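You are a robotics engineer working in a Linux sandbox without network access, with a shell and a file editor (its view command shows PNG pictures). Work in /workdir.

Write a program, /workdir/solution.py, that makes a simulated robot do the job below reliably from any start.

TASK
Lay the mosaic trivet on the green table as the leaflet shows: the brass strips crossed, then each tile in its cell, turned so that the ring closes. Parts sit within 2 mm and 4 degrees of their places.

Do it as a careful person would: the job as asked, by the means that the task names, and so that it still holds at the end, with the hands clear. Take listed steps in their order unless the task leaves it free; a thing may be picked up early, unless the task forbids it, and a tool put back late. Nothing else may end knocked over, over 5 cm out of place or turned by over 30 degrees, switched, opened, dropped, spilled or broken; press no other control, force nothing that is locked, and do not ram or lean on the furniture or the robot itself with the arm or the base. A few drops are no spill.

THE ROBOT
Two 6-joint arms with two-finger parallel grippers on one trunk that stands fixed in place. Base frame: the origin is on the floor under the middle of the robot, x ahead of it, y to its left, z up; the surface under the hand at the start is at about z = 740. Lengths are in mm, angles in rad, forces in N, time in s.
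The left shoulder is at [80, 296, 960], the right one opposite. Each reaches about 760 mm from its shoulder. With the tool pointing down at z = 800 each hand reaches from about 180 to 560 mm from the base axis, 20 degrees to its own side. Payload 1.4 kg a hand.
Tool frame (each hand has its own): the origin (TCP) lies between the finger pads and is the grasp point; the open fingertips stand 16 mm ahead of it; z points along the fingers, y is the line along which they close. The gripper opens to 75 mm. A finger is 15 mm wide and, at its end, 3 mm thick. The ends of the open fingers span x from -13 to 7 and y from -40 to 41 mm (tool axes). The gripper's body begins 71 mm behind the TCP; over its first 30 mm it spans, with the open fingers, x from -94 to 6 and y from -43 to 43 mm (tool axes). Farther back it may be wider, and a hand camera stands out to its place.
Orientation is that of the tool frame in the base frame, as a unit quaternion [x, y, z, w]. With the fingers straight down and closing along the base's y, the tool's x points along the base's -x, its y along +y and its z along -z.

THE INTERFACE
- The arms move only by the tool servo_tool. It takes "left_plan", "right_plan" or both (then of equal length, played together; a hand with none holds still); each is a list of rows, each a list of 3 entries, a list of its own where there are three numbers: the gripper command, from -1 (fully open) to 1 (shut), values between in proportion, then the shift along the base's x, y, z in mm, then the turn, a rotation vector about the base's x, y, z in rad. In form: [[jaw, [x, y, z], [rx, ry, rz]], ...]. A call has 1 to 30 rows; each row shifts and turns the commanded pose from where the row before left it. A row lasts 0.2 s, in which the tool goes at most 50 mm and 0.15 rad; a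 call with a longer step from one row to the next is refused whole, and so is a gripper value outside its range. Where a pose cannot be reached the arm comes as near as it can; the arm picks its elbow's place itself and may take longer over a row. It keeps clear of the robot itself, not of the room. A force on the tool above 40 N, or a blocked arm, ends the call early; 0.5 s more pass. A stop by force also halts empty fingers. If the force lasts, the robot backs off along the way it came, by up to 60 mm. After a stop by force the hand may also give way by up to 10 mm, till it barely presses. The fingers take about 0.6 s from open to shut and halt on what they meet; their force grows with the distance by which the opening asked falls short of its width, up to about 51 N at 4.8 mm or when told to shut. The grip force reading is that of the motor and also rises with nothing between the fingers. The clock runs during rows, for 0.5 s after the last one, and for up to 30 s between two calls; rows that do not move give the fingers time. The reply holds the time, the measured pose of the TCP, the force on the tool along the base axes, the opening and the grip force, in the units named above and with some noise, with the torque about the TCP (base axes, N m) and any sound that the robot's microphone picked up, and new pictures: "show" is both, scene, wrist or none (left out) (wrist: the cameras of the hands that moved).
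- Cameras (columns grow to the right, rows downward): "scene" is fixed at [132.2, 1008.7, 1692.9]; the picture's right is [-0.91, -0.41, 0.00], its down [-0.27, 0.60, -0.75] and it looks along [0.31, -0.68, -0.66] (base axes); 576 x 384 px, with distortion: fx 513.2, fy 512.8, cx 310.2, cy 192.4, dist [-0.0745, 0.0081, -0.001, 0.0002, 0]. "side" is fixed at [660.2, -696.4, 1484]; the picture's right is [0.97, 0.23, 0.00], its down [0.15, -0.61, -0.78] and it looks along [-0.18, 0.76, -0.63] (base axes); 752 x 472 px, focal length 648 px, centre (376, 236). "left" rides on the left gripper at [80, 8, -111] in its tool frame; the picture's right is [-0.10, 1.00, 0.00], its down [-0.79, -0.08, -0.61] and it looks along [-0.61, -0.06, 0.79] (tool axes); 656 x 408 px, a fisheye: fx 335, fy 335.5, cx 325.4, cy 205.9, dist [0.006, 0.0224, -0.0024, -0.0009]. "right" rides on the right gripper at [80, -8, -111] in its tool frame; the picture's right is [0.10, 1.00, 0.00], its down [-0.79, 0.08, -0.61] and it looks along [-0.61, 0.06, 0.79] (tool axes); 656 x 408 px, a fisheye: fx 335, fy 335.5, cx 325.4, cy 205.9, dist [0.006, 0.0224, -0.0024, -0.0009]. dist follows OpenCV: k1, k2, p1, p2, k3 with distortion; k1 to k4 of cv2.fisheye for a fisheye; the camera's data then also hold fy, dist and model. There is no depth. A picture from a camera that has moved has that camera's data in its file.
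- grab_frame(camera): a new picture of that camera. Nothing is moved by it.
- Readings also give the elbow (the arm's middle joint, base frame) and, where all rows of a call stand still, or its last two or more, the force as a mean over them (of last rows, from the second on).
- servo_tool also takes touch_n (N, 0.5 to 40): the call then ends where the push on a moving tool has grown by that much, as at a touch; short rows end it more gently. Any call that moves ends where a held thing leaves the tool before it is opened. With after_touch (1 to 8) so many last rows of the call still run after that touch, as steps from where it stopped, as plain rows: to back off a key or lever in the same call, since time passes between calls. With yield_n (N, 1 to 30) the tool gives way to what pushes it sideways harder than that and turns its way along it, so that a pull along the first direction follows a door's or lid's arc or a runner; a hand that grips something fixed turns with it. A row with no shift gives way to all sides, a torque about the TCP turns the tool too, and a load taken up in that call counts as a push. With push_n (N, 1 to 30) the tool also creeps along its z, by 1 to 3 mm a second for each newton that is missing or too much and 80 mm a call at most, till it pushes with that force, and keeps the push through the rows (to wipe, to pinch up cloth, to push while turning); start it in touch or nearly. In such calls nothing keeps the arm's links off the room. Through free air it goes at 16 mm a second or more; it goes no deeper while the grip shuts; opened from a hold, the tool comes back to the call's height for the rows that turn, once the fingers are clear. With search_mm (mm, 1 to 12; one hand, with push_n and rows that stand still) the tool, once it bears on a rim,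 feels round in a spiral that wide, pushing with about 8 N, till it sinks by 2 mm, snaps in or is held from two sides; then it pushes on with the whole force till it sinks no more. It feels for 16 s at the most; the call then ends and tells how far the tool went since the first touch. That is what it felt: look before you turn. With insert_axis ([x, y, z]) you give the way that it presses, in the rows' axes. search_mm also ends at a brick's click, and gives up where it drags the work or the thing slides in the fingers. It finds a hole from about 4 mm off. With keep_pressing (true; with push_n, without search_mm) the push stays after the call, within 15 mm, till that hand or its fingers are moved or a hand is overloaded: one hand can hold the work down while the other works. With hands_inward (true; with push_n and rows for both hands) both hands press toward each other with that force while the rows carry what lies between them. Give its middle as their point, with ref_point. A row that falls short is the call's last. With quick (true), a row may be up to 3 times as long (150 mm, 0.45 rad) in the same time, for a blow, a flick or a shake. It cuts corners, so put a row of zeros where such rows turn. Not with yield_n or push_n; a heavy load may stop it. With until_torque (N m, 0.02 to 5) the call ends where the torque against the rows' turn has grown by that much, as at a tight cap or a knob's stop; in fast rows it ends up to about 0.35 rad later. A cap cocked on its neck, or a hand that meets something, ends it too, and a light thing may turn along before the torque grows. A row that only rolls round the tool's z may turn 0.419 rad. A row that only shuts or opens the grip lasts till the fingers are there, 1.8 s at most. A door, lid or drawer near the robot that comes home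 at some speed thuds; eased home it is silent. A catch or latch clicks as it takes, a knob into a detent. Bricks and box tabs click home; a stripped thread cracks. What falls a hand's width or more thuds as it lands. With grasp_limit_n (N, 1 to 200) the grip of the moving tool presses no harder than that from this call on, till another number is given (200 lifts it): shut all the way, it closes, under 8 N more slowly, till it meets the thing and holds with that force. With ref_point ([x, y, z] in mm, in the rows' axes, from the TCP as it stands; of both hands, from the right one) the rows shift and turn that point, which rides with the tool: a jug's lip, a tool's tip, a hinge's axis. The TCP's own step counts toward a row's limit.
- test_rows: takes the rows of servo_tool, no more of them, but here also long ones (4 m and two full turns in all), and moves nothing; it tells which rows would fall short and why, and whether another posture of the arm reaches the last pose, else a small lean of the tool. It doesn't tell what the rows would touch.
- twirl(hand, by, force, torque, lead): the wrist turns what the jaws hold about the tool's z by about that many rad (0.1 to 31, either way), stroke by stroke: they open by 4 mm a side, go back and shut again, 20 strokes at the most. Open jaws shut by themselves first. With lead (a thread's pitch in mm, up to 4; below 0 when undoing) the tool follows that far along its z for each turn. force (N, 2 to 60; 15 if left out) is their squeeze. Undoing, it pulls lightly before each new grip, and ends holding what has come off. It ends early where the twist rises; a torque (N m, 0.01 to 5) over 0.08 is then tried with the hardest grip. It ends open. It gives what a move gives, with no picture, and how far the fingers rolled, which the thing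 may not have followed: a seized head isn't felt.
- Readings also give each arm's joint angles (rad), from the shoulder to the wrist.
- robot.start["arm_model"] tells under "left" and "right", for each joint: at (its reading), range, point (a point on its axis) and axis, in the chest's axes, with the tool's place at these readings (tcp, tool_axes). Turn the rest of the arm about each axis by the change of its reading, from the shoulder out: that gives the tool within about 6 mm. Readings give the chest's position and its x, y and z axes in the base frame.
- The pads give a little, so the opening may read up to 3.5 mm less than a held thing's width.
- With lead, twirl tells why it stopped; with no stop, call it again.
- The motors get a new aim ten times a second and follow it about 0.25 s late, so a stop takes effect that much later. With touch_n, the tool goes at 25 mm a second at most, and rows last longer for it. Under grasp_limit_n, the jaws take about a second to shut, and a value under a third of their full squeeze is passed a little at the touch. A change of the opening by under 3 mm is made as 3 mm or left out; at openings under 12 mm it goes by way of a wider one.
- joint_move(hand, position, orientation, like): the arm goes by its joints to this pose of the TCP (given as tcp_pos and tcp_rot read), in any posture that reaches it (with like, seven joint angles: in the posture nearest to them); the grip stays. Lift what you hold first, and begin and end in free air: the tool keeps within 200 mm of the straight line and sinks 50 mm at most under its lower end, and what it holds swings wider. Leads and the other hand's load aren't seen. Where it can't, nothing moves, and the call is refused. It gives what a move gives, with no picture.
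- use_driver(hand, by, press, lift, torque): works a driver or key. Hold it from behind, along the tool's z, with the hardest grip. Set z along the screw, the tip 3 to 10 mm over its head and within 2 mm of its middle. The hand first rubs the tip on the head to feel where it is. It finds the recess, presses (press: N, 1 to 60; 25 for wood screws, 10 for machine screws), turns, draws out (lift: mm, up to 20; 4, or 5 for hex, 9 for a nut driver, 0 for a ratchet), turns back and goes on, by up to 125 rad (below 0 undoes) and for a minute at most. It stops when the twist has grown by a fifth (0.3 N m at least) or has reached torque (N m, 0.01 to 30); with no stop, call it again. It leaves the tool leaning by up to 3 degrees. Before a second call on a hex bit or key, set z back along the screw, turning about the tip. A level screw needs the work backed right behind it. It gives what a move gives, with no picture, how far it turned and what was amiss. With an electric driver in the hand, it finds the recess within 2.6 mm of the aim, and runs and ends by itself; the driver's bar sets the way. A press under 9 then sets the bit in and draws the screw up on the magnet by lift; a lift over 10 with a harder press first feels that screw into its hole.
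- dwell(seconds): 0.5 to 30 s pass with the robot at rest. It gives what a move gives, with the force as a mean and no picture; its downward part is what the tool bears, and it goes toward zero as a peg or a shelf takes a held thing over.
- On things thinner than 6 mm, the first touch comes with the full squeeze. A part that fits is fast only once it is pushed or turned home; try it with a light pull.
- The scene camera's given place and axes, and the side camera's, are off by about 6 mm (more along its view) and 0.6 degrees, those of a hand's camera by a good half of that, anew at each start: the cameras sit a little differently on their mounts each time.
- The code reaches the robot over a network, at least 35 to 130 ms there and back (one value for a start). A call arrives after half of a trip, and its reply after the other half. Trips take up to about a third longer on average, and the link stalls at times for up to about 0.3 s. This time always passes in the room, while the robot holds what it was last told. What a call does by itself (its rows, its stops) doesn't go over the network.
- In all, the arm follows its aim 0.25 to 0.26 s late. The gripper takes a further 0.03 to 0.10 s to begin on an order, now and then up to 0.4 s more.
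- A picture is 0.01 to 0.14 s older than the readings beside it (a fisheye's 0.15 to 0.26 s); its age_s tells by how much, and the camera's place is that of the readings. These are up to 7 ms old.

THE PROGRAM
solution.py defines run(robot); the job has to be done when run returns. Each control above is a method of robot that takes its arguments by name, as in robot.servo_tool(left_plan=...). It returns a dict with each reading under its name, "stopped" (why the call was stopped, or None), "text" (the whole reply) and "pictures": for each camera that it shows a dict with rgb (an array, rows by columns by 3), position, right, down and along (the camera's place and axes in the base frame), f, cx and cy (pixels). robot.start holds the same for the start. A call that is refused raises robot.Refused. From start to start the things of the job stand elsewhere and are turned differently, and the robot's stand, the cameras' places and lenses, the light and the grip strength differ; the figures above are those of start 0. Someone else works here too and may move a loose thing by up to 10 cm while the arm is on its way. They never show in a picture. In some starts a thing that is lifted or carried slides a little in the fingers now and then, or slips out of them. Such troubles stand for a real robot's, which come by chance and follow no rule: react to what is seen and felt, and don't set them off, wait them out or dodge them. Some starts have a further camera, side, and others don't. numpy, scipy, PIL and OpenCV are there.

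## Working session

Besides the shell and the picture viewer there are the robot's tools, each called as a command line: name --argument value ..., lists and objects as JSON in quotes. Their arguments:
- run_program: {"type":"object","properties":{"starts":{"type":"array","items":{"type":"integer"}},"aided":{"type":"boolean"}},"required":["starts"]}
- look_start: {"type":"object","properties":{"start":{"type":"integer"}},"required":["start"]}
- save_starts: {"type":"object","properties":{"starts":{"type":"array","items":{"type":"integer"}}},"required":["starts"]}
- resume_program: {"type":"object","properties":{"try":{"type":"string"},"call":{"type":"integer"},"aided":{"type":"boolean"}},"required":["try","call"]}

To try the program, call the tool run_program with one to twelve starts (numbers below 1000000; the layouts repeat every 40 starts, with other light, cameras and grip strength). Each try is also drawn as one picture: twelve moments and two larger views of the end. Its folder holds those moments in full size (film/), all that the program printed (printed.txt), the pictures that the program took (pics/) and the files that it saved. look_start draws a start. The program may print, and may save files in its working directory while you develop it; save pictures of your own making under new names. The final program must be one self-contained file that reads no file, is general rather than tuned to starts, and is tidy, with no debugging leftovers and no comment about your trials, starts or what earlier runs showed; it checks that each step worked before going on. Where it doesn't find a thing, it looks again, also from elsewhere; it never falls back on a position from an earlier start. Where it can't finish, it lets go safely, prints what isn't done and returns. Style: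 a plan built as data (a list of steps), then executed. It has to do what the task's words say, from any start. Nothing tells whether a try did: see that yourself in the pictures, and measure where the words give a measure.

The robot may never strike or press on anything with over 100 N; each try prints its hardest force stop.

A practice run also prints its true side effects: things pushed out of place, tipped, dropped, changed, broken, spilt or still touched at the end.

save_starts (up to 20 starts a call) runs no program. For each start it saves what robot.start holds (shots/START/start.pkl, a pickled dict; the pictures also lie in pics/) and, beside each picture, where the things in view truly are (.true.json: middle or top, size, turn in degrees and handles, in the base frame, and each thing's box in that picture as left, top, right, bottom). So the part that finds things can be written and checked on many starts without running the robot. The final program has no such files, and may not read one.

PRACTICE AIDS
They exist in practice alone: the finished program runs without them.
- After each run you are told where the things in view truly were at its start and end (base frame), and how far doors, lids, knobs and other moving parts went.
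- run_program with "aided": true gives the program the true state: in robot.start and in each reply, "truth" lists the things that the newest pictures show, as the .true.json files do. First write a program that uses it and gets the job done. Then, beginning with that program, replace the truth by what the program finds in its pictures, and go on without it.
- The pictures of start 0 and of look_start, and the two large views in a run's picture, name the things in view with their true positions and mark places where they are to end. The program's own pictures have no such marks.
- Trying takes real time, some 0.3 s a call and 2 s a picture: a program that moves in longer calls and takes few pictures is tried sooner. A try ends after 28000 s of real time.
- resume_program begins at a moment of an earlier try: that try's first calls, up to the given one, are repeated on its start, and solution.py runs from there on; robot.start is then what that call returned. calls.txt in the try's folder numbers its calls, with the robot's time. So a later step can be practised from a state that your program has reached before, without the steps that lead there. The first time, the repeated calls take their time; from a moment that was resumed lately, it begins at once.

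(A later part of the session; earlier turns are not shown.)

```bash
cd /workdir; sed -n 1,520p solution.py
```

```text
"""Lay the mosaic trivet: cross the brass strips in the frame, then set the nine tiles.

The hand cameras do all the seeing. Models of the frame, the parts and the fingers are
fitted to the edges in their pictures, and the frame doubles as the target on which the
arms are calibrated. Lengths are in mm and angles in rad unless a name says otherwise.
"""
from collections import namedtuple
from functools import lru_cache
from itertools import islice, product

import cv2
import numpy as np
from scipy import ndimage
from scipy.linalg import block_diag
from scipy.spatial.transform import Rotation

# ---------------------------------------------------------------------------- the job

# Places are given in the frame's axes: origin in the middle of the cork, x to the handle.
PITCH = 54.0
CORK_HEIGHT = 12.0
WALL_HEIGHT = 10.0
WALL_INNER, WALL_OUTER = 80.0, 89.0
HANDLE_MIDDLE, HANDLE_RADIUS = 118.0, 20.0
TILE_HALF = np.array([25.0, 25.0, 6.5])
STRIP_HALF = np.array([83.5, 1.5, 5.0])
STONE = 49.0 / 13

# The white stones of each pattern; the top row lies toward the tile's x, the left toward its y.
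PATTERNS = {
    "centre": ("....#####....", ".#..#####..#.", "..#.#####.#..", "...#######...",
               "#############", "#############", "#############", "#############",
               "#############", "...#######...", "..#.#####.#..", ".#..#####..#.",
               "....#####...."),
    "edge": (".............", ".............", ".............", "..#########..",
             "#############", "#############", "##.........##", ".............",
             "......#......", "......#......", "......#......", ".....###.....",
             ".....###....."),
    "corner": (".............", ".............", ".............", ".............",
               ".............", "##...........", "###..........", "####.........",
               ".####........", "..####.......", "...####......", "....####.....",
               ".....###....."),
}
CELLS = {"centre": (0, 0), "edge": (1, 0), "corner": (1, -1)}

# Each tile's pattern, the quarter turns that take it to its cell, and its colour.
TILES = {
    "black": ("centre", 0, (48, 48, 52)),
    "orange": ("edge", 0, (215, 115, 45)),
    "red": ("edge", 1, (185, 55, 50)),
    "purple": ("edge", 2, (110, 65, 145)),
    "teal": ("edge", 3, (50, 150, 150)),
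    "green": ("corner", 0, (75, 150, 65)),
    "blue": ("corner", 1, (70, 100, 175)),
    "yellow": ("corner", 2, (215, 180, 55)),
    "brown": ("corner", 3, (112, 72, 52)),
}
TABLE_COLOUR = np.array([140.0, 165.0, 135.0])

# ---------------------------------------------------------------------------- poses

AHEAD, LEFT, UP = np.eye(3)


def turn(vector):
    return cv2.Rodrigues(np.asarray(vector, float))[0]


def turn_vector(matrix):
    return Rotation.from_matrix(matrix).as_rotvec()


def pose(place=(0, 0, 0), axes=np.eye(3)):
    result = np.eye(4)
    result[:3, :3], result[:3, 3] = axes, place
    return result


def spin(angle, axis=UP):
    return pose(axes=turn(np.multiply(axis, angle)))


def inverse(frame):
    return pose(-frame[:3, :3].T @ frame[:3, 3], frame[:3, :3].T)


def apply(frame, points):
    return np.asarray(points, float) @ frame[:3, :3].T + frame[:3, 3]


def stepped(frame, step):
    """The pose after a shift and a turn in its own axes."""
    return frame @ pose(step[:3], turn(step[3:]))


def step_between(first, second):
    relative = inverse(first) @ second
    return np.r_[relative[:3, 3], turn_vector(relative[:3, :3])]


def world_step(first, second):
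    """The shift and the turn, in the base's axes, from one pose to another."""
    return np.r_[second[:3, 3] - first[:3, 3], turn_vector(second[:3, :3] @ first[:3, :3].T)]


def heading(frame):
    return np.arctan2(frame[1, 0], frame[0, 0])


def uppermost(frame):
    """The quarter turns about a pose's x that make its z point most nearly up."""
    return spin(np.pi / 2 * round(np.arctan2(-frame[2, 1], frame[2, 2]) / (np.pi / 2)), AHEAD)


def levelled(frame):
    return pose(frame[:3, 3]) @ spin(heading(frame)) @ inverse(uppermost(frame))


def unit(vectors):
    return vectors / np.maximum(np.linalg.norm(vectors, axis=-1, keepdims=True), 1e-9)


def squared_up(axes):
    left, _, right = np.linalg.svd(np.asarray(axes, float))
    return left @ right


def spread(shift, tilt, yaw, height=None):
    """Covariance of a pose in its own axes, from standard deviations in mm and degrees."""
    turns = np.radians([tilt, tilt, yaw])
    return np.diag(np.r_[shift, shift, shift if height is None else height, turns] ** 2)


def in_axes(covariance, axes):
    """A pose's covariance, rewritten for other axes (the columns of the given matrix)."""
    both = np.kron(np.eye(2), axes)
    return both.T @ covariance @ both


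# ---------------------------------------------------------------------------- outlines

# Points on edges, each with the edge's direction, a direction to the side that the named
# look belongs to, and a weight.
Edges = namedtuple("Edges", "points along inward looks weights")


def edge_line(start, end, inward, look, count, weight=1.0):
    start, end = np.asarray(start, float), np.asarray(end, float)
    share = (np.arange(count)[:, None] + 0.5) / count
    return Edges(start + (end - start) * share, np.tile(unit(end - start), (count, 1)),
                 np.tile(inward, (count, 1)), np.full(count, look), np.full(count, weight))


def joined(edge_sets):
    return Edges(*(np.concatenate(field) for field in zip(*edge_sets)))


def chosen(edges, keep):
    return Edges(*(field[keep] for field in edges))


def carried(edges, frame):
    axes = frame[:3, :3].T
    return edges._replace(points=apply(frame, edges.points), along=edges.along @ axes,
                          inward=edges.inward @ axes)


def box_outline(half, eye, look, counts, chamfer, weights=(1, 1, 1)):
    """The silhouette, seen from eye, of a box whose top edges are chamfered."""
    lines = []
    axes = np.eye(3)
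    for axis, first, second in product(range(3), (-1, 1), (-1, 1)):
        faces = [axes[(axis + 1) % 3] * first, axes[(axis + 2) % 3] * second]
        middle = (faces[0] + faces[1]) * half
        facing = [face @ (eye - middle) for face in faces]
        if (facing[0] > 0) == (facing[1] > 0):
            continue
        seen, hidden = faces if facing[0] > 0 else faces[::-1]
        if middle[2] > 0:
            middle = middle - chamfer * (seen if sum(facing) > 0 else hidden)
        reach = axes[axis] * (half[axis] - 0.7)
        lines.append(edge_line(middle - reach, middle + reach, -hidden, look, counts[axis],
                               weights[axis]))
    return joined(lines)


def stones(pattern):
    return np.array([[stone == "#" for stone in row] for row in PATTERNS[pattern]])


def pattern_edges(pattern):
    """The borders between white and coloured stones."""
    white = stones(pattern)
    lines = []
    for (row, column), (down, right) in product(np.argwhere(white), ((0, 1), (1, 0), (0, -1), (-1, 0))):
        if 0 <= row + down < 13 and 0 <= column + right < 13 and not white[row + down, column + right]:
            middle = np.array([(6 - row - down / 2) * STONE, (6 - column - right / 2) * STONE, TILE_HALF[2]])
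            reach = np.array([right, -down, 0]) * STONE / 2
            lines.append(edge_line(middle - reach, middle + reach, (down, right, 0), "white", 1))
    return joined(lines)


PATTERN_EDGES = {pattern: pattern_edges(pattern) for pattern in PATTERNS}


def hidden_by(boxes, eye, points):
    """Which points lie behind any of the boxes (pose, half size), as seen from eye."""
    hidden = np.zeros(len(points), bool)
    for frame, half in boxes:
        local = inverse(frame)
        start = apply(local, eye)
        way = apply(local, points) - start + 1e-9
        low, high = (-half - start) / way, (half - start) / way
        enter, leave = np.minimum(low, high).max(1), np.maximum(low, high).min(1)
        hidden |= (enter < leave) & (leave > 0) & (enter < 1 - 1.0 / np.linalg.norm(way, axis=1))
    return hidden


class Tile:
    half = TILE_HALF

    def __init__(self, colour):
        self.name = f"{colour} tile"
        self.colour = colour
        self.pattern, quarters, _ = TILES[colour]
        cell = np.multiply(CELLS[self.pattern], PITCH)
        self.home = spin(quarters * np.pi / 2) @ pose((*cell, TILE_HALF[2]))
        self.pose = None
        self.seat = None

    def edges(self, eye):
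        look = "dark" if self.colour == "black" else self.colour
        outline = box_outline(self.half, eye, look, (12, 12, 3), 0.6)
        return joined([outline, PATTERN_EDGES[self.pattern]]) if eye[2] > self.half[2] else outline


class Strip:
    """A brass strip. Its x runs along it and its z points to the notched side."""
    half = STRIP_HALF
    name = "brass strip"

    def __init__(self, where):
        self.pose = where
        self.seat = None
        self.inspected = False

    @property
    def flat(self):
        return abs(self.pose[2, 1]) > abs(self.pose[2, 2])

    def edges(self, eye):
        return box_outline(self.half, eye, "glinting brass", (36, 2, 3), 0.8, (1, 3, 2))


class Frame:
    """The trivet's frame, with whatever has been seated in it."""
    wall_half = np.array([(WALL_OUTER - WALL_INNER) / 2, WALL_OUTER, WALL_HEIGHT / 2])
    walls = [spin(quarter * np.pi / 2) @ pose(((WALL_OUTER + WALL_INNER) / 2, 0, WALL_HEIGHT / 2))
             for quarter in range(4)]

    def __init__(self):
        self.pose = None
        self.parts = []

    def take_in(self, part, seat):
        part.seat = seat
        self.parts.append(part)

    def handle(self):
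        return self.pose @ pose((HANDLE_MIDDLE - 10, 0, 0)), np.array([HANDLE_RADIUS + 10, HANDLE_RADIUS, WALL_HEIGHT])

    def lies_under(self, points, margin):
        """Whether any of the points is over the frame, taken as so much larger."""
        return np.abs(apply(inverse(self.pose), points))[..., :2].max(-1).min() < WALL_OUTER + margin

    def boxes(self):
        return ([(wall, self.wall_half) for wall in self.walls]
                + [(part.seat, part.half) for part in self.parts])

    def edges(self, eye):
        found = []
        for wall in self.walls:
            edges = box_outline(self.wall_half, apply(inverse(wall), eye), "iron", (0, 44, 0), 0.9)
            outer, sideways = edges.points[:, 0] > 0, np.abs(edges.points[:, 1])
            at_handle = (wall is self.walls[0]) & (sideways < HANDLE_RADIUS)
            keep = np.where(outer, (edges.points[:, 2] > 0) & ~at_handle,
                            (sideways < WALL_INNER - 3) & (np.abs(sideways - PITCH / 2) > 4))
            edges = edges._replace(looks=np.where(outer, "iron", "grey"))
            found.append(carried(chosen(edges, keep), wall))
        found += [carried(PATTERN_EDGES[part.pattern], part.seat)
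                  for part in self.parts if isinstance(part, Tile)]
        edges = joined(found)
        cores = [(wall, self.wall_half - 0.95) for wall in self.walls]
        return chosen(edges, ~hidden_by(cores + self.boxes()[4:], eye, edges.points))


class Fingers:
    """The two fingers in the tool's axes. Corners are given for a finger whose pad is at y = 0."""
    tip_inner, tip_outer, tip_far = (6.3, 0, 16), (6.3, 2.6, 16), (-5.3, 0, 16)
    waist, shoulder, heel = (6.3, 7.45, -11.3), (6.4, 23.7, -50.6), (-54.8, 1.8, -39.5)

    def __init__(self, width):
        self.width = width

    def mirrored(self, points):
        one = np.asarray(points, float) + (0, self.width / 2, 0)
        return one, one * (1, -1, 1)

    def edges(self, eye):
        one = joined([edge_line((6.3, 0.9, 15.8), (6.3, 1.9, 15.8), -UP, "dark", 1, 3.0),
                      edge_line(self.tip_outer, self.waist, (0, -1, 0), "dark", 12),
                      chosen(edge_line(self.waist, self.shoulder, (0, -1, 0), "dark", 16), slice(1, 13)),
                      chosen(edge_line(self.tip_far, self.heel, (0, 1, 0), "dark", 24), slice(1, 20))])
        one = carried(one, pose((0, self.width / 2, 0)))
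        return joined([one, carried(one, np.diag([1.0, -1.0, 1.0, 1.0]))])

    def hulls(self):
        """Convex pieces that together cover the fingers and the gripper's body."""
        tip = [self.tip_inner, self.tip_outer, self.tip_far, self.waist, (6.3, 0, -11), (-30, 0, -11)]
        root = [self.waist, (6.3, 0, -11), (-30, 0, -11), self.shoulder, (7, 26, -62), (7, 0, -62),
                (-75, 0, -62)]
        body = list(product((-94, 8), np.linspace(-60, 60, 9), (-100, -59)))
        return [*self.mirrored(tip), *self.mirrored(root), np.array(body)]


# ---------------------------------------------------------------------------- pictures

def sample(image, pixels):
    """Bilinear values of an image at an array of pixel positions."""
    flat = pixels.reshape(-1, pixels.shape[-2], 2).astype(np.float32)
    values = cv2.remap(image, flat, None, cv2.INTER_LINEAR, borderMode=cv2.BORDER_CONSTANT)
    return values.reshape(pixels.shape[:-1] + image.shape[2:])


def chroma(colours):
    logs = np.log(np.asarray(colours, np.float32) + 15)
    return logs - logs.mean(-1, keepdims=True)


class View:
    """A picture from a hand's fisheye camera, with the camera's pose and its colours evened out."""

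    def __init__(self, picture, eye):
        self.eye = eye
        self.focal = np.array([picture["f"], picture["fy"]])
        self.centre = np.array([picture["cx"], picture["cy"]])
        self.lens = np.r_[np.asarray(picture["dist"], float)[::-1], 1.0]
        rgb = np.asarray(picture["rgb"], np.float32)
        self.rgb = rgb * (TABLE_COLOUR / self.table_colour(rgb)).astype(np.float32)
        self.clear = np.zeros(rgb.shape[:2], np.float32)
        self.clear[2:-2, 2:-2] = 1
        self.glare = cv2.erode((rgb.min(2) > 235).astype(np.float32), np.ones((5, 5)))

    @staticmethod
    def table_colour(rgb):
        pixels = rgb[::4, ::4].reshape(-1, 3)
        red, green, blue = pixels.T
        table = ((green > 1.03 * red) & (green < 1.35 * red) & (green > 1.05 * blue)
                 & (green < 1.5 * blue) & (green > 75) & (green < 235))
        return np.median(pixels[table], 0) if table.sum() > 150 else TABLE_COLOUR

    def pixels(self, local):
        """Where points given in the camera's axes appear."""
        radius = np.hypot(local[..., 0], local[..., 1]) + 1e-9
        angle = np.minimum(np.arctan2(radius, local[..., 2]), 1.5)
        scale = angle * np.polyval(self.lens, angle * angle) / radius
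        return local[..., :2] * scale[..., None] * self.focal + self.centre

    def project(self, points):
        return self.pixels(apply(inverse(self.eye), points))

    def mask_hand(self, mount, width):
        covered = np.zeros(self.clear.shape, np.uint8)
        for hull in Fingers(width).hulls():
            between = (hull[:, None] + hull[None]).reshape(-1, 3) / 2
            corners = np.round(self.pixels(apply(inverse(mount), between))).astype(np.int32)
            cv2.fillConvexPoly(covered, cv2.convexHull(corners), 1)
        self.clear[cv2.dilate(covered, np.ones((7, 7), np.uint8)) > 0] = 0

    @lru_cache(maxsize=36)
    def look(self, name, blur=0.0):
        """An image that is higher where the picture has the named look, in units of a clear step."""
        return cv2.GaussianBlur(self.look(name), (0, 0), blur) if blur else self.sharp_look(name).astype(np.float32)

    def sharp_look(self, name):
        if name == "dark":
            return -np.log(self.rgb.max(2) + 25) / 0.35
        if name == "iron":
            # Sheen makes the frame's top as light as the shaded table, but not as green.
            return 0.3 * self.look("dark") - np.log(self.rgb + 25) @ (-5, 10, -5)
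        if name == "white":
            return np.log(self.rgb.min(2) + 25) / 0.35
        if name == "grey":
            return -np.ptp(self.rgb, axis=2) / 20
        if name == "brass":
            red, green, blue = np.moveaxis(chroma(self.rgb), 2, 0)
            return (np.minimum(red, green) - blue) / 0.25
        if name == "glinting brass":
            glints = cv2.morphologyEx(np.log(self.rgb.mean(2) + 25), cv2.MORPH_TOPHAT, np.ones((7, 7)))
            return self.look("brass") + np.clip(glints - 0.05, 0, 0.4) / 0.14
        return -np.linalg.norm(chroma(self.rgb) - chroma(TILES[name][2]), axis=2) / 0.2

    def steps(self, looks, pixels, normals, blur):
        """How much more the inner side of each edge point has its look than the outer, from -1 to 1."""
        reach = normals * (0.7 + blur)
        result = np.zeros(pixels.shape[:-1])
        for name in np.unique(looks):
            mine = looks == name
            image, at = self.look(name, blur), pixels[..., mine, :]
            result[..., mine] = sample(image, at + reach[mine]) - sample(image, at - reach[mine])
        return np.tanh(result) * (sample(self.clear, pixels + reach) * sample(self.clear, pixels - reach) > 0.99)


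# ---------------------------------------------------------------------------- fitting

# A fitted pose, what the picture tells about it (an inverse covariance), the share of the
# visible outline that was met by edges, and the share of the outline that was visible.
Fit = namedtuple("Fit", "pose information support visible")
Outline = namedtuple("Outline", "edges pixels normals slopes")


def outline(view, body, where, boxes):
    """The body's edges as they would appear, with each point's motion across its edge."""
    local = inverse(view.eye) @ where
    edges = body.edges(inverse(local)[:3, 3])
    edges = chosen(edges, ~hidden_by(boxes, view.eye[:3, 3], apply(where, edges.points)))
    pixels = view.pixels(apply(local, edges.points))
    motion = np.stack([view.pixels(apply(local, edges.points + 0.1 * axis)) - pixels
                       for axis in np.eye(3)], 2) / 0.1
    normals = unit(np.einsum("nij,nj->ni", motion, edges.along))[:, ::-1] * (1, -1)
    across = np.einsum("ni,nij->nj", normals, motion)
    side = np.where((across * edges.inward).sum(1) < 0, -1.0, 1.0)[:, None]
    across *= side
    return Outline(edges, pixels, normals * side, np.c_[across, np.cross(edges.points, across)])


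def search(view, body, where, covariance, boxes, random):
    """The pose near the given one whose outline best parts the looks, found from coarse to fine."""
    edges, pixels, normals, slopes = outline(view, body, where, boxes)
    size = np.array(view.clear.shape[::-1])
    near = np.flatnonzero((np.abs(pixels - size / 2) < size / 2 + 30).all(1))
    if len(near) < 6:
        return where
    near = near[::1 + len(near) // 160]
    edges, normals, slopes = chosen(edges, near), normals[near], slopes[near]
    metric = slopes.T @ slopes / len(near)
    wander = np.sqrt(np.trace(metric @ covariance))
    blurs = [blur for blur in (4.0, 2.0, 1.0) if blur < wander / 2] or [1.0]
    prior = np.linalg.inv(covariance)
    local = inverse(view.eye) @ where
    steps = random.normal(size=(int(np.clip(80 * wander, 200, 1200)), 6)) @ np.linalg.cholesky(covariance).T
    steps[0] = 0
    for blur, stride in product(blurs, (1.0, 0.5)):
        turns = local[:3, :3] @ Rotation.from_rotvec(steps[:, 3:]).as_matrix()
        points = edges.points @ turns.transpose(0, 2, 1) + apply(local, steps[:, :3])[:, None]
        score = view.steps(edges.looks, view.pixels(points), normals, blur) @ edges.weights
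        score = score / edges.weights.sum() - 0.004 * np.einsum("ki,ij,kj->k", steps, prior, steps)
        best = steps[np.argsort(-score)[:10]]
        scatter = np.linalg.cholesky(np.linalg.inv(4 * prior + metric / (0.6 * blur * stride) ** 2))
        steps = np.vstack([best, np.repeat(best, 20, 0) + random.normal(size=(200, 6)) @ scatter.T])
    return stepped(where, best[0])


def nearest_edges(view, shape, reach):
    """For each outline point: how far inward the picture's edge lies, and whether there is one."""
    offsets = np.arange(-reach - 2.5, reach + 2.6, 0.5)
    line = shape.pixels[:, None] + offsets[:, None] * shape.normals[:, None]
    along = shape.normals[:, None, ::-1] * (1, -1)
    profile = np.mean([sample(view.rgb, line + side * along) for side in (-1, 0, 1)], 0)
    slope = ndimage.gaussian_filter1d(profile, 1.3, axis=1, order=1)
    strength = np.sqrt(slope ** 2 @ (0.3, 0.5, 0.2))[:, 4:-4]
    offsets, line = offsets[5:-5], line[:, 5:-5]
    before, peak, after = strength[:, :-2], strength[:, 1:-1], strength[:, 2:]
    agrees = view.steps(shape.edges.looks, line.swapaxes(0, 1), shape.normals, 0.5).T
    merit = ((peak >= before) & (peak > after) & (peak > 1.5) & (agrees > 0.05)) * (
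        np.sqrt(peak) * (0.3 + agrees) * np.exp(-0.5 * (offsets / reach) ** 2))
    at = np.arange(len(merit)), merit.argmax(1)
    bend = np.minimum(before[at] - 2 * peak[at] + after[at], -1e-6)
    return offsets[at[1]] + np.clip(0.25 * (before[at] - after[at]) / bend, -0.5, 0.5), merit[at] > 0


def refined(view, body, where, expected, covariance, boxes):
    """The fit that the nearest edges lead to from the given pose."""
    prior = np.linalg.inv(covariance)
    for reach in (3.0, 2.0, 1.5, 1.5):
        shape = outline(view, body, where, boxes)
        visible = (sample(view.clear, shape.pixels[None])[0] > 0.99) if len(shape.pixels) else np.zeros(0)
        if visible.sum() < 6:
            return Fit(expected, np.zeros((6, 6)), 0.0, 0.0)
        offsets, found = nearest_edges(view, shape, reach)
        # Blur widens whatever is bright, so each look gets an unknown common offset.
        widening = shape.edges.looks[:, None] == np.unique(shape.edges.looks)
        slopes = np.c_[shape.slopes, widening]
        weights = shape.edges.weights * found / 0.3 ** 2 / max(1.0, found.sum() / 40)
        stiffness = np.eye(slopes.shape[1]) / 0.3 ** 2
        stiffness[:6, :6] = prior
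        pull = np.r_[prior @ step_between(where, expected), np.zeros(widening.shape[1])]
        errors = offsets
        for _ in range(4):
            weighted = slopes.T * weights / (1 + (errors / (0.35 * reach)) ** 2)
            normal = weighted @ slopes + stiffness
            step = np.linalg.solve(normal, weighted @ offsets + pull)
            errors = offsets - slopes @ step
        where = stepped(where, step[:6])
    information = np.linalg.inv(np.linalg.inv(normal)[:6, :6]) - prior
    whole = len(body.edges(apply(inverse(where), view.eye[:3, 3])).points)
    met = found & (np.abs(errors) < 0.8)
    counted = visible & (met | (sample(view.glare, shape.pixels[None])[0] < 0.5))
    groups = counted & (np.abs(shape.edges.along[:, :2].T) > 0.7)
    overall = met[counted].sum() / max(counted.sum(), 1)
    weakest = min([overall] + [met[group].mean() for group in groups if group.sum() >= 12])
    return Fit(where, information, (overall + weakest) / 2, counted.sum() / whole)


def fit(view, body, expected, covariance, boxes=()):
    """Fit a body's pose to a picture, given where it is expected and how surely."""
    best = Fit(expected, np.zeros((6, 6)), 0.0, 0.0)
    for seed in range(3):
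        where = search(view, body, expected, covariance, boxes, np.random.default_rng(seed))
        seen = refined(view, body, where, expected, covariance, boxes)
```

```bash
cd /workdir; sed -n 520,1085p solution.py
```

```text
        seen = refined(view, body, where, expected, covariance, boxes)
        best = max(best, seen, key=lambda other: other.support * other.visible ** 0.3)
        if not 0.35 < best.support < 0.93:
            break
    return best

# ---------------------------------------------------------------------------- arms

HANDS = ("left", "right")
TURNING_JOINTS = [0, 1, 3, 4, 5, 6]
ELBOW = 2
DOWN = pose(axes=np.diag([-1.0, 1.0, -1.0]))
FINGERTIP = np.array([6.3, 0.0, 16.0])
OPEN = 75.0


def hand_pose(place, yaw, lean):
    """The tool at a place, heading along yaw with its fingers leaning forward (degrees)."""
    return pose(place) @ spin(np.radians(yaw)) @ spin(np.radians(lean), (0, -1, 0)) @ DOWN


class Arm:
    """An arm's geometry, its calibration and its last readings."""

    def __init__(self, start, hand):
        self.hand = hand
        self.side = 1 if hand == "left" else -1
        model = start["arm_model"][hand]
        chest = pose(start["chest position"], squared_up(np.transpose(start["chest axes"])))
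        self.rest = np.array(model["at"])[TURNING_JOINTS]
        self.limits = np.array(model["range"])[TURNING_JOINTS].T
        self.limits[0, ELBOW] = 0.4
        self.pivots = apply(chest, np.array(model["point"])[TURNING_JOINTS])
        self.axes = unit(np.array(model["axis"])[TURNING_JOINTS] @ chest[:3, :3].T)
        self.rest_tool = chest @ pose(model["tcp"], squared_up(np.transpose(model["tool_axes"])))
        self.errors = np.zeros(9)
        self.correction = np.eye(4)
        self.read(start)
        self.aim = self.joints
        self.sag = np.zeros(6)
        self.settlings = 0
        self.adrift = False
        self.jaw = -1.0
        picture = start["pictures"][hand]
        axes = squared_up(np.transpose([picture["right"], picture["down"], picture["along"]]))
        self.mount = inverse(self.reading) @ pose(picture["position"], axes)
        self.held = None
        self.grip = None

    def read(self, reply):
        self.joints = np.array(reply[f"{self.hand}_joint angles"])[TURNING_JOINTS]
        self.reading = pose(reply[f"{self.hand}_tcp_pos"],
                            Rotation.from_quat(reply[f"{self.hand}_tcp_rot"]).as_matrix())
        self.width = reply[f"{self.hand}_width"]
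        # The tool's place is read more finely than the joints are.
        tool, jacobian = self.forward(self.joints)
        weighted = jacobian.T / np.repeat([0.12, 0.0007], 3) ** 2
        self.joints += np.linalg.solve(weighted @ jacobian + np.eye(6) / 0.0006 ** 2,
                                       weighted @ world_step(tool, self.reading))

    def forward(self, joints):
        """The tool's pose at these joint angles, and how each joint shifts and turns it."""
        link = np.eye(4)
        pivots, axes = np.empty((2, 6, 3))
        for index, angle in enumerate(joints - self.rest):
            pivots[index], axes[index] = apply(link, self.pivots[index]), link[:3, :3] @ self.axes[index]
            swing = turn(self.axes[index] * angle)
            link = link @ pose(self.pivots[index] - swing @ self.pivots[index], swing)
        tool = link @ self.rest_tool
        return tool, np.vstack([np.cross(axes, tool[:3, 3] - pivots).T, axes.T])

    def calibrated(self, joints):
        """The same for joints that read so, given the errors of their zeros and of the arm's foot."""
        tool, jacobian = self.forward(joints + self.errors[:6])
        return pose(self.errors[6:]) @ tool, jacobian

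    def tool_at(self, joints):
        return self.calibrated(joints)[0]

    @property
    def tool(self):
        return self.correction @ self.tool_at(self.joints)

    def solve(self, target, seed=None):
        """Joint readings that put the tool at the target, and by how much they miss it."""
        if seed is None:
            offset = target[:3, 3] - 167 * target[:3, 2] - self.pivots[0]
            seed = np.array([self.axes[0, 2] * np.arctan2(offset[1], offset[0]), 0.7, 1.5, 0.7, 1.57, 0.0])
        joints, scale = np.clip(seed, *self.limits), np.array([1, 1, 1, 200, 200, 200.0])
        for _ in range(30):
            tool, jacobian = self.calibrated(joints)
            error, jacobian = world_step(tool, target) * scale, jacobian * scale[:, None]
            free = np.ones(6, bool)
            for _ in range(2):
                usable = jacobian * free
                step = np.linalg.solve(usable.T @ usable + 30 * np.eye(6), usable.T @ error)
                free &= np.where(step < 0, joints > self.limits[0], joints < self.limits[1])
            moved = np.clip(joints + step * min(1, 0.5 / (np.abs(step).max() + 1e-9)), *self.limits)
            joints, change = moved, np.abs(moved - joints).max()
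            if change < 1e-4:
                break
        return joints, np.linalg.norm(error)

    def joints_for(self, target):
        return self.solve(inverse(self.correction) @ target, self.joints)[0]

    def rows_through(self, aims, stride):
        """Rows that take the command through these joint angles, at most stride mm at a time."""
        rows = []
        for aim in aims:
            step = world_step(self.forward(self.aim)[0], self.forward(aim)[0])
            count = int(max(np.linalg.norm(step[:3]) / stride, np.linalg.norm(step[3:]) / 0.14)) + 1
            rows += [[self.jaw, (step[:3] / count).tolist(), (step[3:] / count).tolist()]] * count
            self.aim = aim
        return rows

    def view(self, picture, joints):
        view = View(picture, self.tool_at(joints) @ self.mount)
        view.mask_hand(self.mount, self.width)
        return view

    def find_mount(self, pictures):
        """Correct the camera's place on the hand by where the fingers show in its pictures."""
        fits = [fit(View(picture, self.mount), Fingers(self.width), np.eye(4), spread(3.5, 0.3, 0.3))
                for picture in pictures]
        step = np.median([step_between(np.eye(4), seen.pose) for seen in fits], 0)
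        self.mount = inverse(stepped(np.eye(4), step)) @ self.mount

# ---------------------------------------------------------------------------- finding things

ZERO_SPREAD = np.array([0.015, 0.03, 0.04, 0.06, 0.025, 0.045])
PLAY_SPREAD = np.array([0.005, 0.003, 0.004, 0.004, 0.005, 0.007])
STRIP_LINE = np.outer(np.linspace(-80, 80, 17), AHEAD)

# Ways in which a strip may rest: how high its underside is over the table, and how much it may slope (degrees).
STANDING_RESTS = ((0, 2), (8, 2), (8, 6))
FLAT_RESTS = ((0, 2), (12.5, 5), (22, 2))
RESTS_ON_FRAME = ((22, 1.5), (17, 4), (12, 7))


class Grid:
    """A lattice over the table, for pictures redrawn as if seen from straight above."""

    def __init__(self, step, low=(130, -620), high=(880, 560)):
        self.step, self.low = step, np.array(low, float)
        self.places = np.stack(np.meshgrid(*(np.arange(a, b, step) for a, b in zip(low, high)),
                                           indexing="ij"), 2)

    def points(self, height):
        return np.dstack([self.places, np.full(self.places.shape[:2], height)])

    def index(self, points):
        cells = np.round((points[..., :2] - self.low) / self.step).astype(int)
        return tuple(np.clip(cells[..., axis], 0, self.places.shape[axis] - 1) for axis in range(2))

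    def stencil(self, radius, angle):
        """Coordinates, in axes turned by the angle, of the lattice points round a centre."""
        span = np.arange(-round(radius / self.step), round(radius / self.step) + 1) * self.step
        x, y = np.meshgrid(span, span, indexing="ij")
        return x * np.cos(angle) + y * np.sin(angle), y * np.cos(angle) - x * np.sin(angle)

    def peaks(self, scores, angles, least, apart):
        """Local maxima over place and angle as (score, x, y, angle), best first."""
        best = np.max(scores, 0)
        tops = (best > least) & (best == ndimage.maximum_filter(best, round(2 * apart / self.step) + 1))
        return sorted(((best[i, j], *self.places[i, j], angles[np.argmax([s[i, j] for s in scores])])
                       for i, j in np.argwhere(tops)), reverse=True)


def correlate(image, kernel):
    return cv2.filter2D(image, -1, kernel.astype(np.float32), borderType=cv2.BORDER_CONSTANT)


def frame_candidates(view, table):
    """Places where the picture shows a dark square ring of the frame's size."""
    grid, angles = Grid(4), np.radians(np.arange(-45, 45, 5))
    pixels = view.project(grid.points(table + CORK_HEIGHT + WALL_HEIGHT - 2))
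    clear = sample(view.clear, pixels)
    dark = sample((view.rgb.max(2) < 0.55 * TABLE_COLOUR[1]).astype(np.float32), pixels) * clear
    dark = cv2.GaussianBlur(dark, (0, 0), 0.8)
    scores = []
    for angle in angles:
        radius = np.max(np.abs(grid.stencil(148, angle)), 0)
        ring, beside = np.abs(radius - 84) < 5, np.abs(np.abs(radius - 84) - 17) < 4
        scores.append(correlate(dark, ring / ring.sum() - beside / beside.sum()))
    return grid.peaks(scores, angles, 0.25, 40)[:2]


def quarter_toward(square, other):
    """The whole quarter turns that bring a square's heading nearest to another's."""
    return spin(np.pi / 2 * round((heading(other) - heading(square)) / (np.pi / 2)))


def handle_evidence(view, frame):
    """How much each of the frame's four sides seems to carry the ring handle."""
    around = np.linspace(-2, 2, 16)
    circle = np.c_[np.cos(around), np.sin(around), np.zeros(16)]
    evidence = []
    for quarter in range(4):
        middle = frame @ spin(quarter * np.pi / 2) @ pose((HANDLE_MIDDLE, 0, WALL_HEIGHT - 2))
        pixels = view.project(apply(middle, [circle * (HANDLE_RADIUS + more) for more in (-4, 12)]))
        ring, outside = sample(view.look("dark"), pixels)
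        clear = sample(view.clear, pixels).min(0) > 0.99
        evidence.append((np.tanh(ring - outside) * clear).sum())
    return np.array(evidence)


def tile_candidates(view, table, grid, patterns=PATTERNS):
    """Places where a tile's pattern shows, as (score, pattern, pose)."""
    pixels = view.project(grid.points(table + 2 * TILE_HALF[2]))
    clear = sample(view.clear, pixels)
    light = np.minimum(sample(cv2.GaussianBlur(view.rgb.min(2), (0, 0), 0.8), pixels), 220) * clear
    scores, angles = {pattern: [] for pattern in patterns}, {pattern: [] for pattern in patterns}
    for angle in np.radians(np.arange(0, 90, 15)):
        x, y = grid.stencil(35, angle)
        inside = np.maximum(np.abs(x), np.abs(y)) < 24
        mean, square, seen = (correlate(image, inside / inside.sum()) for image in (light, light ** 2, clear))
        scale = (seen > 0.9) / np.sqrt((np.maximum(square - mean ** 2, 0) + 150) * inside.sum())
        for pattern in patterns:
            white = cv2.GaussianBlur(np.kron(stones(pattern), np.ones((4, 4))), (0, 0), 1.5)
            kernel = ndimage.map_coordinates(white, 25.5 - 4 * np.array([x, y]) / STONE, order=1, mode="nearest")
            kernel = (kernel - kernel[inside].mean()) * inside
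            for quarter in range(1 if pattern == "centre" else 4):
                scores[pattern].append(correlate(light, np.rot90(kernel, quarter) / np.linalg.norm(kernel)) * scale)
                angles[pattern].append(angle + quarter * np.pi / 2)
    found = [(score, pattern, pose((x, y, table + TILE_HALF[2])) @ spin(angle)) for pattern in patterns
             for score, x, y, angle in grid.peaks(scores[pattern], angles[pattern], 0.66, 14)]
    return sorted(found, key=lambda candidate: -candidate[0])


def tile_colour(view, pattern, where):
    """The tile with this pattern whose colour is nearest to what shows there, and how far off that is."""
    plain = ndimage.binary_erosion(~stones(pattern), border_value=pattern == "centre")
    points = np.array([((6 - row) * STONE, (6 - column) * STONE, TILE_HALF[2])
                       for row, column in np.argwhere(plain)])
    seen = np.median(sample(view.rgb, view.project(apply(where, points))[None])[0], 0)
    distances = {}
    for name, (its_pattern, _, colour) in TILES.items():
        if its_pattern == pattern:
            # Light scales a colour, and sheen adds white to it.
            mix = np.c_[colour, np.full(3, 100.0)]
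            amounts = np.linalg.solve(mix.T @ mix + np.diag([600, 400]), mix.T @ seen + (600, 0))
            distances[name] = np.sqrt(np.sum((mix @ amounts - seen) ** 2) + 600 * (amounts[0] - 1) ** 2
                                      + 400 * min(amounts[1], 0) ** 2 * 9)
    name = min(distances, key=distances.get)
    return name, distances[name]


def strip_candidates(views, table, grid):
    """Places where the pictures show a brass line of a strip's length, as (score, pose)."""
    points = grid.points(table + 9)
    total, weight = np.zeros((2, *points.shape[:2]), np.float32)
    for view in views:
        pixels, way = view.project(points), view.eye[:3, 3] - points
        share = sample(view.clear, pixels) * (200 * way[..., 2] / (way ** 2).sum(2)) ** 4
        total += share * np.clip(sample(view.look("brass"), pixels) - 0.6, 0, 1.5)
        weight += share
    brass = total / (weight + 1e-4)
    angles = np.radians(np.arange(-90, 90, 3))
    scores = []
    for angle in angles:
        x, y = grid.stencil(96, angle)
        line = np.clip(4 - np.abs(y), 0, 2) * (np.abs(x) < 82)
        ends = (np.abs(y) < 4) * (np.abs(np.abs(x) - 90) < 4)
        flanks = [(np.abs(side * y - 13) < 3) * (np.abs(x) < 82) for side in (-1, 1)]
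        middle = correlate(brass, line / line.sum() - 0.1 * ends / ends.sum())
        scores.append(middle - np.maximum(*(correlate(brass, flank / flank.sum()) for flank in flanks)))
    found = []
    for score, x, y, angle in grid.peaks(scores, angles, 0.2, 10):
        where = pose((x, y, table + 9)) @ spin(angle)
        line = apply(where, STRIP_LINE)
        shared = [(np.abs(apply(inverse(other), line)[:, :2]) < (88, 9)).all(1).sum() for _, other in found]
        if max(shared, default=0) < 6:
            found.append((score, where))
    return found


def telling(view, seed):
    """How well a picture shows a strip, and whether it lies flat or stands."""
    line, eye = apply(seed, STRIP_LINE), apply(inverse(seed), view.eye[:3, 3])
    aside, above = np.abs(unit(eye[1:]))
    return sample(view.clear, view.project(line)[None]).mean() ** 2 * (0.4 + abs(above - aside)) / (eye @ eye)


def notch_evidence(view, where):
    """Above zero if the strip's notches show toward its z, below zero if they show opposite."""
    face = np.sign(apply(inverse(where), view.eye[:3, 3])[1]) * STRIP_HALF[1]
    along = np.arange(-54, 54, 0.5)
    strengths = []
    for side in (1, -1):
        points = np.stack(np.broadcast_arrays(along, face, side * np.array([[2.0], [3.0], [4.0]])), 2)
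        colours = sample(view.rgb, view.project(apply(where, points))).mean(0)
        odd = np.linalg.norm(colours - ndimage.median_filter(colours, (41, 1), mode="nearest"), axis=1)
        both = np.sqrt(np.prod(ndimage.uniform_filter1d(odd, 6).reshape(2, -1), 0))
        strengths.append(both[np.abs(along[:len(both)] + PITCH / 2) < 3].max() + 4)
< truncated lines 296-306 >
...eros(self.bare.shape)
        self.to_covered = self.to_tall = self.to_edge = np.full(self.bare.shape, np.inf)

    def note(self, view, table):
        soft = cv2.GaussianBlur(view.rgb, (0, 0), 1.2)
        red, green, blue = np.moveaxis(soft, 2, 0)
        rough = np.linalg.norm(cv2.morphologyEx(np.log(soft + 30), cv2.MORPH_GRADIENT, np.ones((3, 3))), axis=2)
        bare = ((green > red) & (green < 1.4 * red) & (green > blue) & (green < 1.5 * blue)
                & (green > 50) & (rough < 0.075) & (view.clear > 0))
        labels, _ = ndimage.label(ndimage.binary_opening(bare, iterations=3))
        bare = (labels > 0) & (np.bincount(labels.ravel()) > 1500)[labels]
        dark = (soft.max(2) < 115) & (np.ptp(soft, axis=2) < 0.4 * soft.max(2)) & (red < 1.2 * blue)
        layers = np.dstack([bare, view.clear * (dark - 0.4)]).astype(np.float32)
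        bare, darkness = np.moveaxis(sample(layers, view.project(self.grid.points(table))), 2, 0)
        self.bare |= bare > 0.99
        self.darkness += darkness

    def redraw(self, known):
        """Leave out the known things (pose, half size) and work out the distances to the rest."""
        for where, half in known:
            local = apply(inverse(where), self.grid.points(where[2, 3]))
            self.bare |= (np.abs(local) < half + 7).all(2)
        labels, _ = ndimage.label(self.bare)
        top = np.argwhere(labels == np.argmax(np.bincount(labels[self.bare])))
        beyond = cv2.fillConvexPoly(np.ones(labels.shape, np.uint8), cv2.convexHull(top[:, ::-1].astype(np.int32)), 0)
        covered = ndimage.binary_opening(~self.bare, iterations=2)
        tall = ndimage.binary_opening(covered & (self.darkness <= 0), iterations=2)
        tall &= self.grid.places[..., 0] > 210
        self.to_covered, self.to_tall, self.to_edge = (
            self.grid.step * (ndimage.distance_transform_edt(~area) - ndimage.distance_transform_edt(area))
            for area in (covered, tall, beyond > 0))

    def gaps(self, points, table):
        """How far each point is from the flat things and from the tall ones."""
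        cells, heights = self.grid.index(points), points[..., 2] - table
        return (np.maximum(self.to_covered[cells], heights - self.flat),
                np.maximum(self.to_tall[cells] - 10, heights - self.tall))


class World:
    """What is known of the table, the frame and the parts, and the arms' calibration."""

    def __init__(self, start):
        self.arms = {hand: Arm(start, hand) for hand in HANDS}
        self.table = 740.0
        self.frame = Frame()
        self.tiles = {colour: Tile(colour) for colour in TILES}
        self.strips = []
        self.clutter = Clutter()
        self.covariance = self.first_covariance()

    def first_covariance(self):
        """Doubt about each arm's errors and the frame's pose. Mid-table, a tool's place reads nearly true."""
        blocks = []
        for arm in self.arms.values():
            jacobian = arm.calibrated(arm.solve(hand_pose((450, 260 * arm.side, 860), 0, 0))[0])[1]
            causes = np.diag(np.r_[ZERO_SPREAD, 7, 7, 6])
            causes[6:, :6] = -jacobian[:3] * ZERO_SPREAD
            blocks.append(causes @ causes.T)
        return block_diag(*blocks, spread(40, 0.1, 10, height=2))

    def loose_parts(self):
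        held = [arm.held for arm in self.arms.values()]
        return [part for part in [*self.tiles.values(), *self.strips]
                if part.pose is not None and part not in self.frame.parts and part not in held]

    def astray(self, part):
        """Whether a loose part lies on the frame."""
        return self.frame.lies_under(apply(part.pose, part_points(part)), -4)

    def boxes(self, without=None):
        """Everything known that can hide something else or be in its way."""
        return ([(self.frame.pose @ where, half) for where, half in self.frame.boxes()]
                + [(part.pose, part.half) for part in self.loose_parts() if part is not without])

    def redraw_clutter(self):
        """Leave the frame and the parts out of the clutter, but not a strip that may hide its holder."""
        parts = [(part.pose, part.half) for part in self.loose_parts()
                 if isinstance(part, Tile) or part.inspected and part.pose[2, 3] < self.table + 8]
        self.clutter.redraw([(self.frame.pose, np.full(3, WALL_OUTER)), self.frame.handle()] + parts)

    def frame_sensitivity(self, arm, joints):
        """How the frame's apparent pose depends on the filter's state, and its scatter from joint play."""
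        tool, jacobian = arm.calibrated(joints)
        lever, axes = self.frame.pose[:3, 3] - tool[:3, 3], self.frame.pose[:3, :3]
        by_joints = -np.vstack([axes.T @ (jacobian[:3] + np.cross(jacobian[3:].T, lever).T),
                                axes.T @ jacobian[3:]])
        by_arm = np.c_[by_joints, np.vstack([-axes.T, np.zeros((3, 3))])]
        sensitivity = np.hstack([by_arm * (hand == arm.hand) for hand in HANDS] + [np.eye(6)])
        return sensitivity, by_joints * PLAY_SPREAD ** 2 @ by_joints.T + spread(0.5, 0.1, 0.1)

    def calibrate(self, arm, joints, view, seen, most_surprise=25):
        """Take in a fit of the frame: refine the joint offsets and the frame's pose, and place the camera."""
        sensitivity, scatter = self.frame_sensitivity(arm, joints)
        expected = sensitivity @ self.covariance @ sensitivity.T + scatter
        weight = seen.information @ np.linalg.inv(expected @ seen.information + np.eye(6))
        gain = self.covariance @ sensitivity.T @ weight
        surprise = step_between(self.frame.pose, seen.pose)
        if surprise @ weight @ surprise > most_surprise:
            return False
        change = gain @ surprise
        self.covariance = self.covariance - gain @ sensitivity @ self.covariance
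        self.covariance = (self.covariance + self.covariance.T) / 2
        for index, hand in enumerate(HANDS):
            self.arms[hand].errors = self.arms[hand].errors + change[9 * index:9 * index + 9]
        apparent = stepped(self.frame.pose, expected @ weight @ surprise)
        self.frame.pose = stepped(self.frame.pose, change[18:])
        self.table = self.frame.pose[2, 3] - CORK_HEIGHT
        view.eye = self.frame.pose @ inverse(apparent) @ view.eye
        return True

    def sight_frame(self, arm, joints, view, boxes=(), doubt=0.0, least=(0.55, 0.12)):
        """Fit the frame where it is expected and calibrate on it. Tells whether it was there."""
        sensitivity, scatter = self.frame_sensitivity(arm, joints)
        expected = sensitivity @ self.covariance @ sensitivity.T + 2 * scatter + doubt
        seen = fit(view, self.frame, self.frame.pose, expected, boxes)
        if seen.support < least[0] or seen.visible < least[1]:
            return False
        self.covariance[18:, 18:] += doubt
        return self.calibrate(arm, joints, view, seen)

    def frame_fits(self, shots):
        """Each arm's best fit of the frame, wherever that is, in its pictures (arm, joints, view)."""
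        body, fits = Frame(), []
        for shot in shots:
            view = shot[2]
            for _, x, y, angle in frame_candidates(view, self.table)[:2]:
                where = pose((x, y, self.table + CORK_HEIGHT)) @ spin(angle)
                seen = fit(view, body, where, spread(7, 4, 3, 14))
                distance = np.linalg.norm((view.eye - seen.pose)[:3, 3])
                if seen.support > 0.65 and seen.visible > 0.25:
                    fits.append((seen.support ** 3 * seen.visible ** 0.3 / distance ** 0.5, seen, shot))
                    break
        best = {}
        for _, seen, shot in sorted(fits, key=lambda entry: -entry[0]):
            best.setdefault(shot[0], (inverse(shot[2].eye) @ seen.pose, seen, shot))
        return list(best.values())

    def place_views(self, shots):
        """Calibrate on each picture that shows the frame where it is thought to be, and give those pictures."""
        placed = {}
        for arm, joints, view in sorted(shots, key=lambda shot: np.linalg.norm((shot[2].eye - self.frame.pose)[:3, 3])):
            view.eye = arm.tool_at(joints) @ arm.mount
            if self.sight_frame(arm, joints, view, least=(0.7, 0.25)):
                placed[view] = inverse(self.frame.pose) @ view.eye
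        for arm, joints, view in shots:
            view.eye = self.frame.pose @ placed[view] if view in placed else arm.tool_at(joints) @ arm.mount
        return list(placed)

    def find_frame(self, shots):
        """Find the frame, looking first where it was if it holds parts. Tells whether it was found."""
        if not self.frame.parts:
            return self.search_frame(shots)
        earlier = self.frame.pose
        self.covariance += 0.04 * self.first_covariance()
        found = len(self.place_views(shots)) > 1 or self.search_frame(shots)
        self.frame.pose = self.frame.pose if found else earlier
        return found

    def search_frame(self, shots):
        """Look all over for the frame and its handle, and calibrate the arms on it. Tells whether it was found."""
        fits = self.frame_fits(shots)
        if not fits:
            return False
        first, known = fits[0][1].pose, self.frame.pose is not None
        first = first @ quarter_toward(first, self.frame.pose if known else first)
        self.frame.pose = pose((*first[:2, 3], self.table + CORK_HEIGHT)) @ spin(heading(first))
        for _ in range(1 if known else 2):
            fresh = self.first_covariance()
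            self.covariance = block_diag(self.covariance[:18, :18], fresh[18:, 18:]) if known else fresh
            for local, seen, (arm, joints, view) in fits:
                view.eye = arm.tool_at(joints) @ arm.mount
                quarter = quarter_toward(view.eye @ local, self.frame.pose)
                self.calibrate(arm, joints, view, Fit(
                    view.eye @ local @ quarter, in_axes(seen.information, quarter[:3, :3]), 1, 1), 45)
        placed = self.place_views(shots)
        evidence = sum((handle_evidence(view, self.frame.pose) for view in placed), np.zeros(4))
        quarter = spin(np.argmax(evidence) * np.pi / 2)
        self.frame.pose = self.frame.pose @ quarter
        axes = block_diag(np.eye(18), quarter[:3, :3], quarter[:3, :3])
        self.covariance = axes.T @ self.covariance @ axes
        return evidence.max() > 5

    def find_tiles(self, views, height):
        """Look all over the pictures for the tiles whose place isn't known, lying so high over the table."""
        wanted, best = {colour: tile for colour, tile in self.tiles.items() if tile.pose is None}, {}
        patterns = {tile.pattern for tile in wanted.values()}
        doubt = spread(3, 6, 5, 5) if height else spread(2.5, 1, 5, 3)
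        for view in views if wanted else ():
            eye, taken = view.eye[:3, 3], []
            grid = Grid(2.5, eye[:2] - 260, eye[:2] + 340)
            for _, pattern, where in tile_candidates(view, self.table + height, grid, patterns)[:14]:
                colour, mismatch = tile_colour(view, pattern, where)
                if (colour not in wanted or mismatch > 35 or not height and self.frame.lies_under(where[:3, 3], 15)
                        or any(np.linalg.norm(other - where[:3, 3]) < 40 for other in taken)):
                    continue
                seen = fit(view, wanted[colour], where, doubt, self.boxes())
                merit = seen.support * seen.visible / np.sqrt(np.linalg.norm(seen.pose[:3, 3] - eye))
                if seen.support > 0.58 and merit > best.get(colour, (0, None))[0]:
                    best[colour] = merit, seen.pose
                if seen.support > 0.58:
                    taken.append(seen.pose[:3, 3])
        for colour, (_, where) in best.items():
            wanted[colour].pose = where

    def find_again(self, tile, view):
        """Look all over a picture for a tile on the table. Tells whether it was found."""
        earlier, tile.pose = tile.pose, None
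        self.find_tiles([view], 0)
        found = tile.pose is not None
        tile.pose = tile.pose if found else earlier
        return found

    def fit_strip(self, view, seed, flat, boxes):
        """The best fit near the seed of a strip that lies flat or stands on edge, on the table or on something."""
        way, lying = seed[:3, 3] - view.eye[:3, 3], spin(flat * np.pi / 2, AHEAD)

        def resting(height):
            middle = self.table + height + STRIP_HALF[1 if flat else 2]
            return pose(seed[:3, 3] + way / way[2] * (middle - seed[2, 3])) @ spin(heading(seed)) @ lying

        on_frame = self.frame.lies_under(apply(resting(0), STRIP_LINE), -12)
        best = Fit(seed, None, 0.0, 0.0)
        for index, (height, slope) in enumerate(RESTS_ON_FRAME if on_frame else FLAT_RESTS if flat else STANDING_RESTS):
            doubt = np.diag(np.r_[12, 5, 2.5, np.radians([2, slope, 2.5])] ** 2)
            seen = fit(view, Strip(seed), resting(height), in_axes(doubt, lying[:3, :3]), boxes)
            best = max(best, seen, key=lambda other: other.support)
            if index and not 0.25 < best.support < 0.9:
                break
        return best

    def find_strips(self, views):
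        """Look for the strips that aren't seated yet."""
        found = []
        for score, seed in strip_candidates(views, self.table, Grid(2, (150, -600), (820, 500)))[:14]:
            line = apply(seed, STRIP_LINE)
            cells = self.clutter.grid.index(line)
            seated = any(np.abs(apply(inverse(self.frame.pose @ part.seat), line)[:, 1]).max() < 14
                         for part in self.frame.parts if isinstance(part, Strip))
            if seated or np.median(self.clutter.to_edge[cells]) < 20:
                continue
            shown = sorted(views, key=lambda view: -telling(view, seed))[:2]
            ways = [[self.fit_strip(view, seed, flat, self.boxes()) for view in shown] for flat in (False, True)]
            seen = max(max(ways, key=lambda fits: sum(seen.support for seen in fits)),
                       key=lambda seen: seen.support * seen.visible ** 0.3)
            merit = score * seen.support ** 3 * (0.3 + np.mean(self.clutter.to_tall[cells] > 6))
            if seen.support > 0.7 and merit > 0.15:
                found.append((merit, seen.pose))
        missing = 4 - sum(isinstance(part, Strip) for part in self.frame.parts)
        self.strips = [Strip(where) for _, where in sorted(found, key=lambda pair: -pair[0])[:missing]]

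    def find_parts(self, views):
        """Find every part that isn't seated, and map the rest of what is on the table."""
        self.strips = []
        for tile in self.tiles.values():
            if tile not in self.frame.parts:
                tile.pose = None
        for height in (0, CORK_HEIGHT, CORK_HEIGHT + WALL_HEIGHT):
            self.find_tiles(views, height)
        self.clutter = Clutter()
        for view in views:
```

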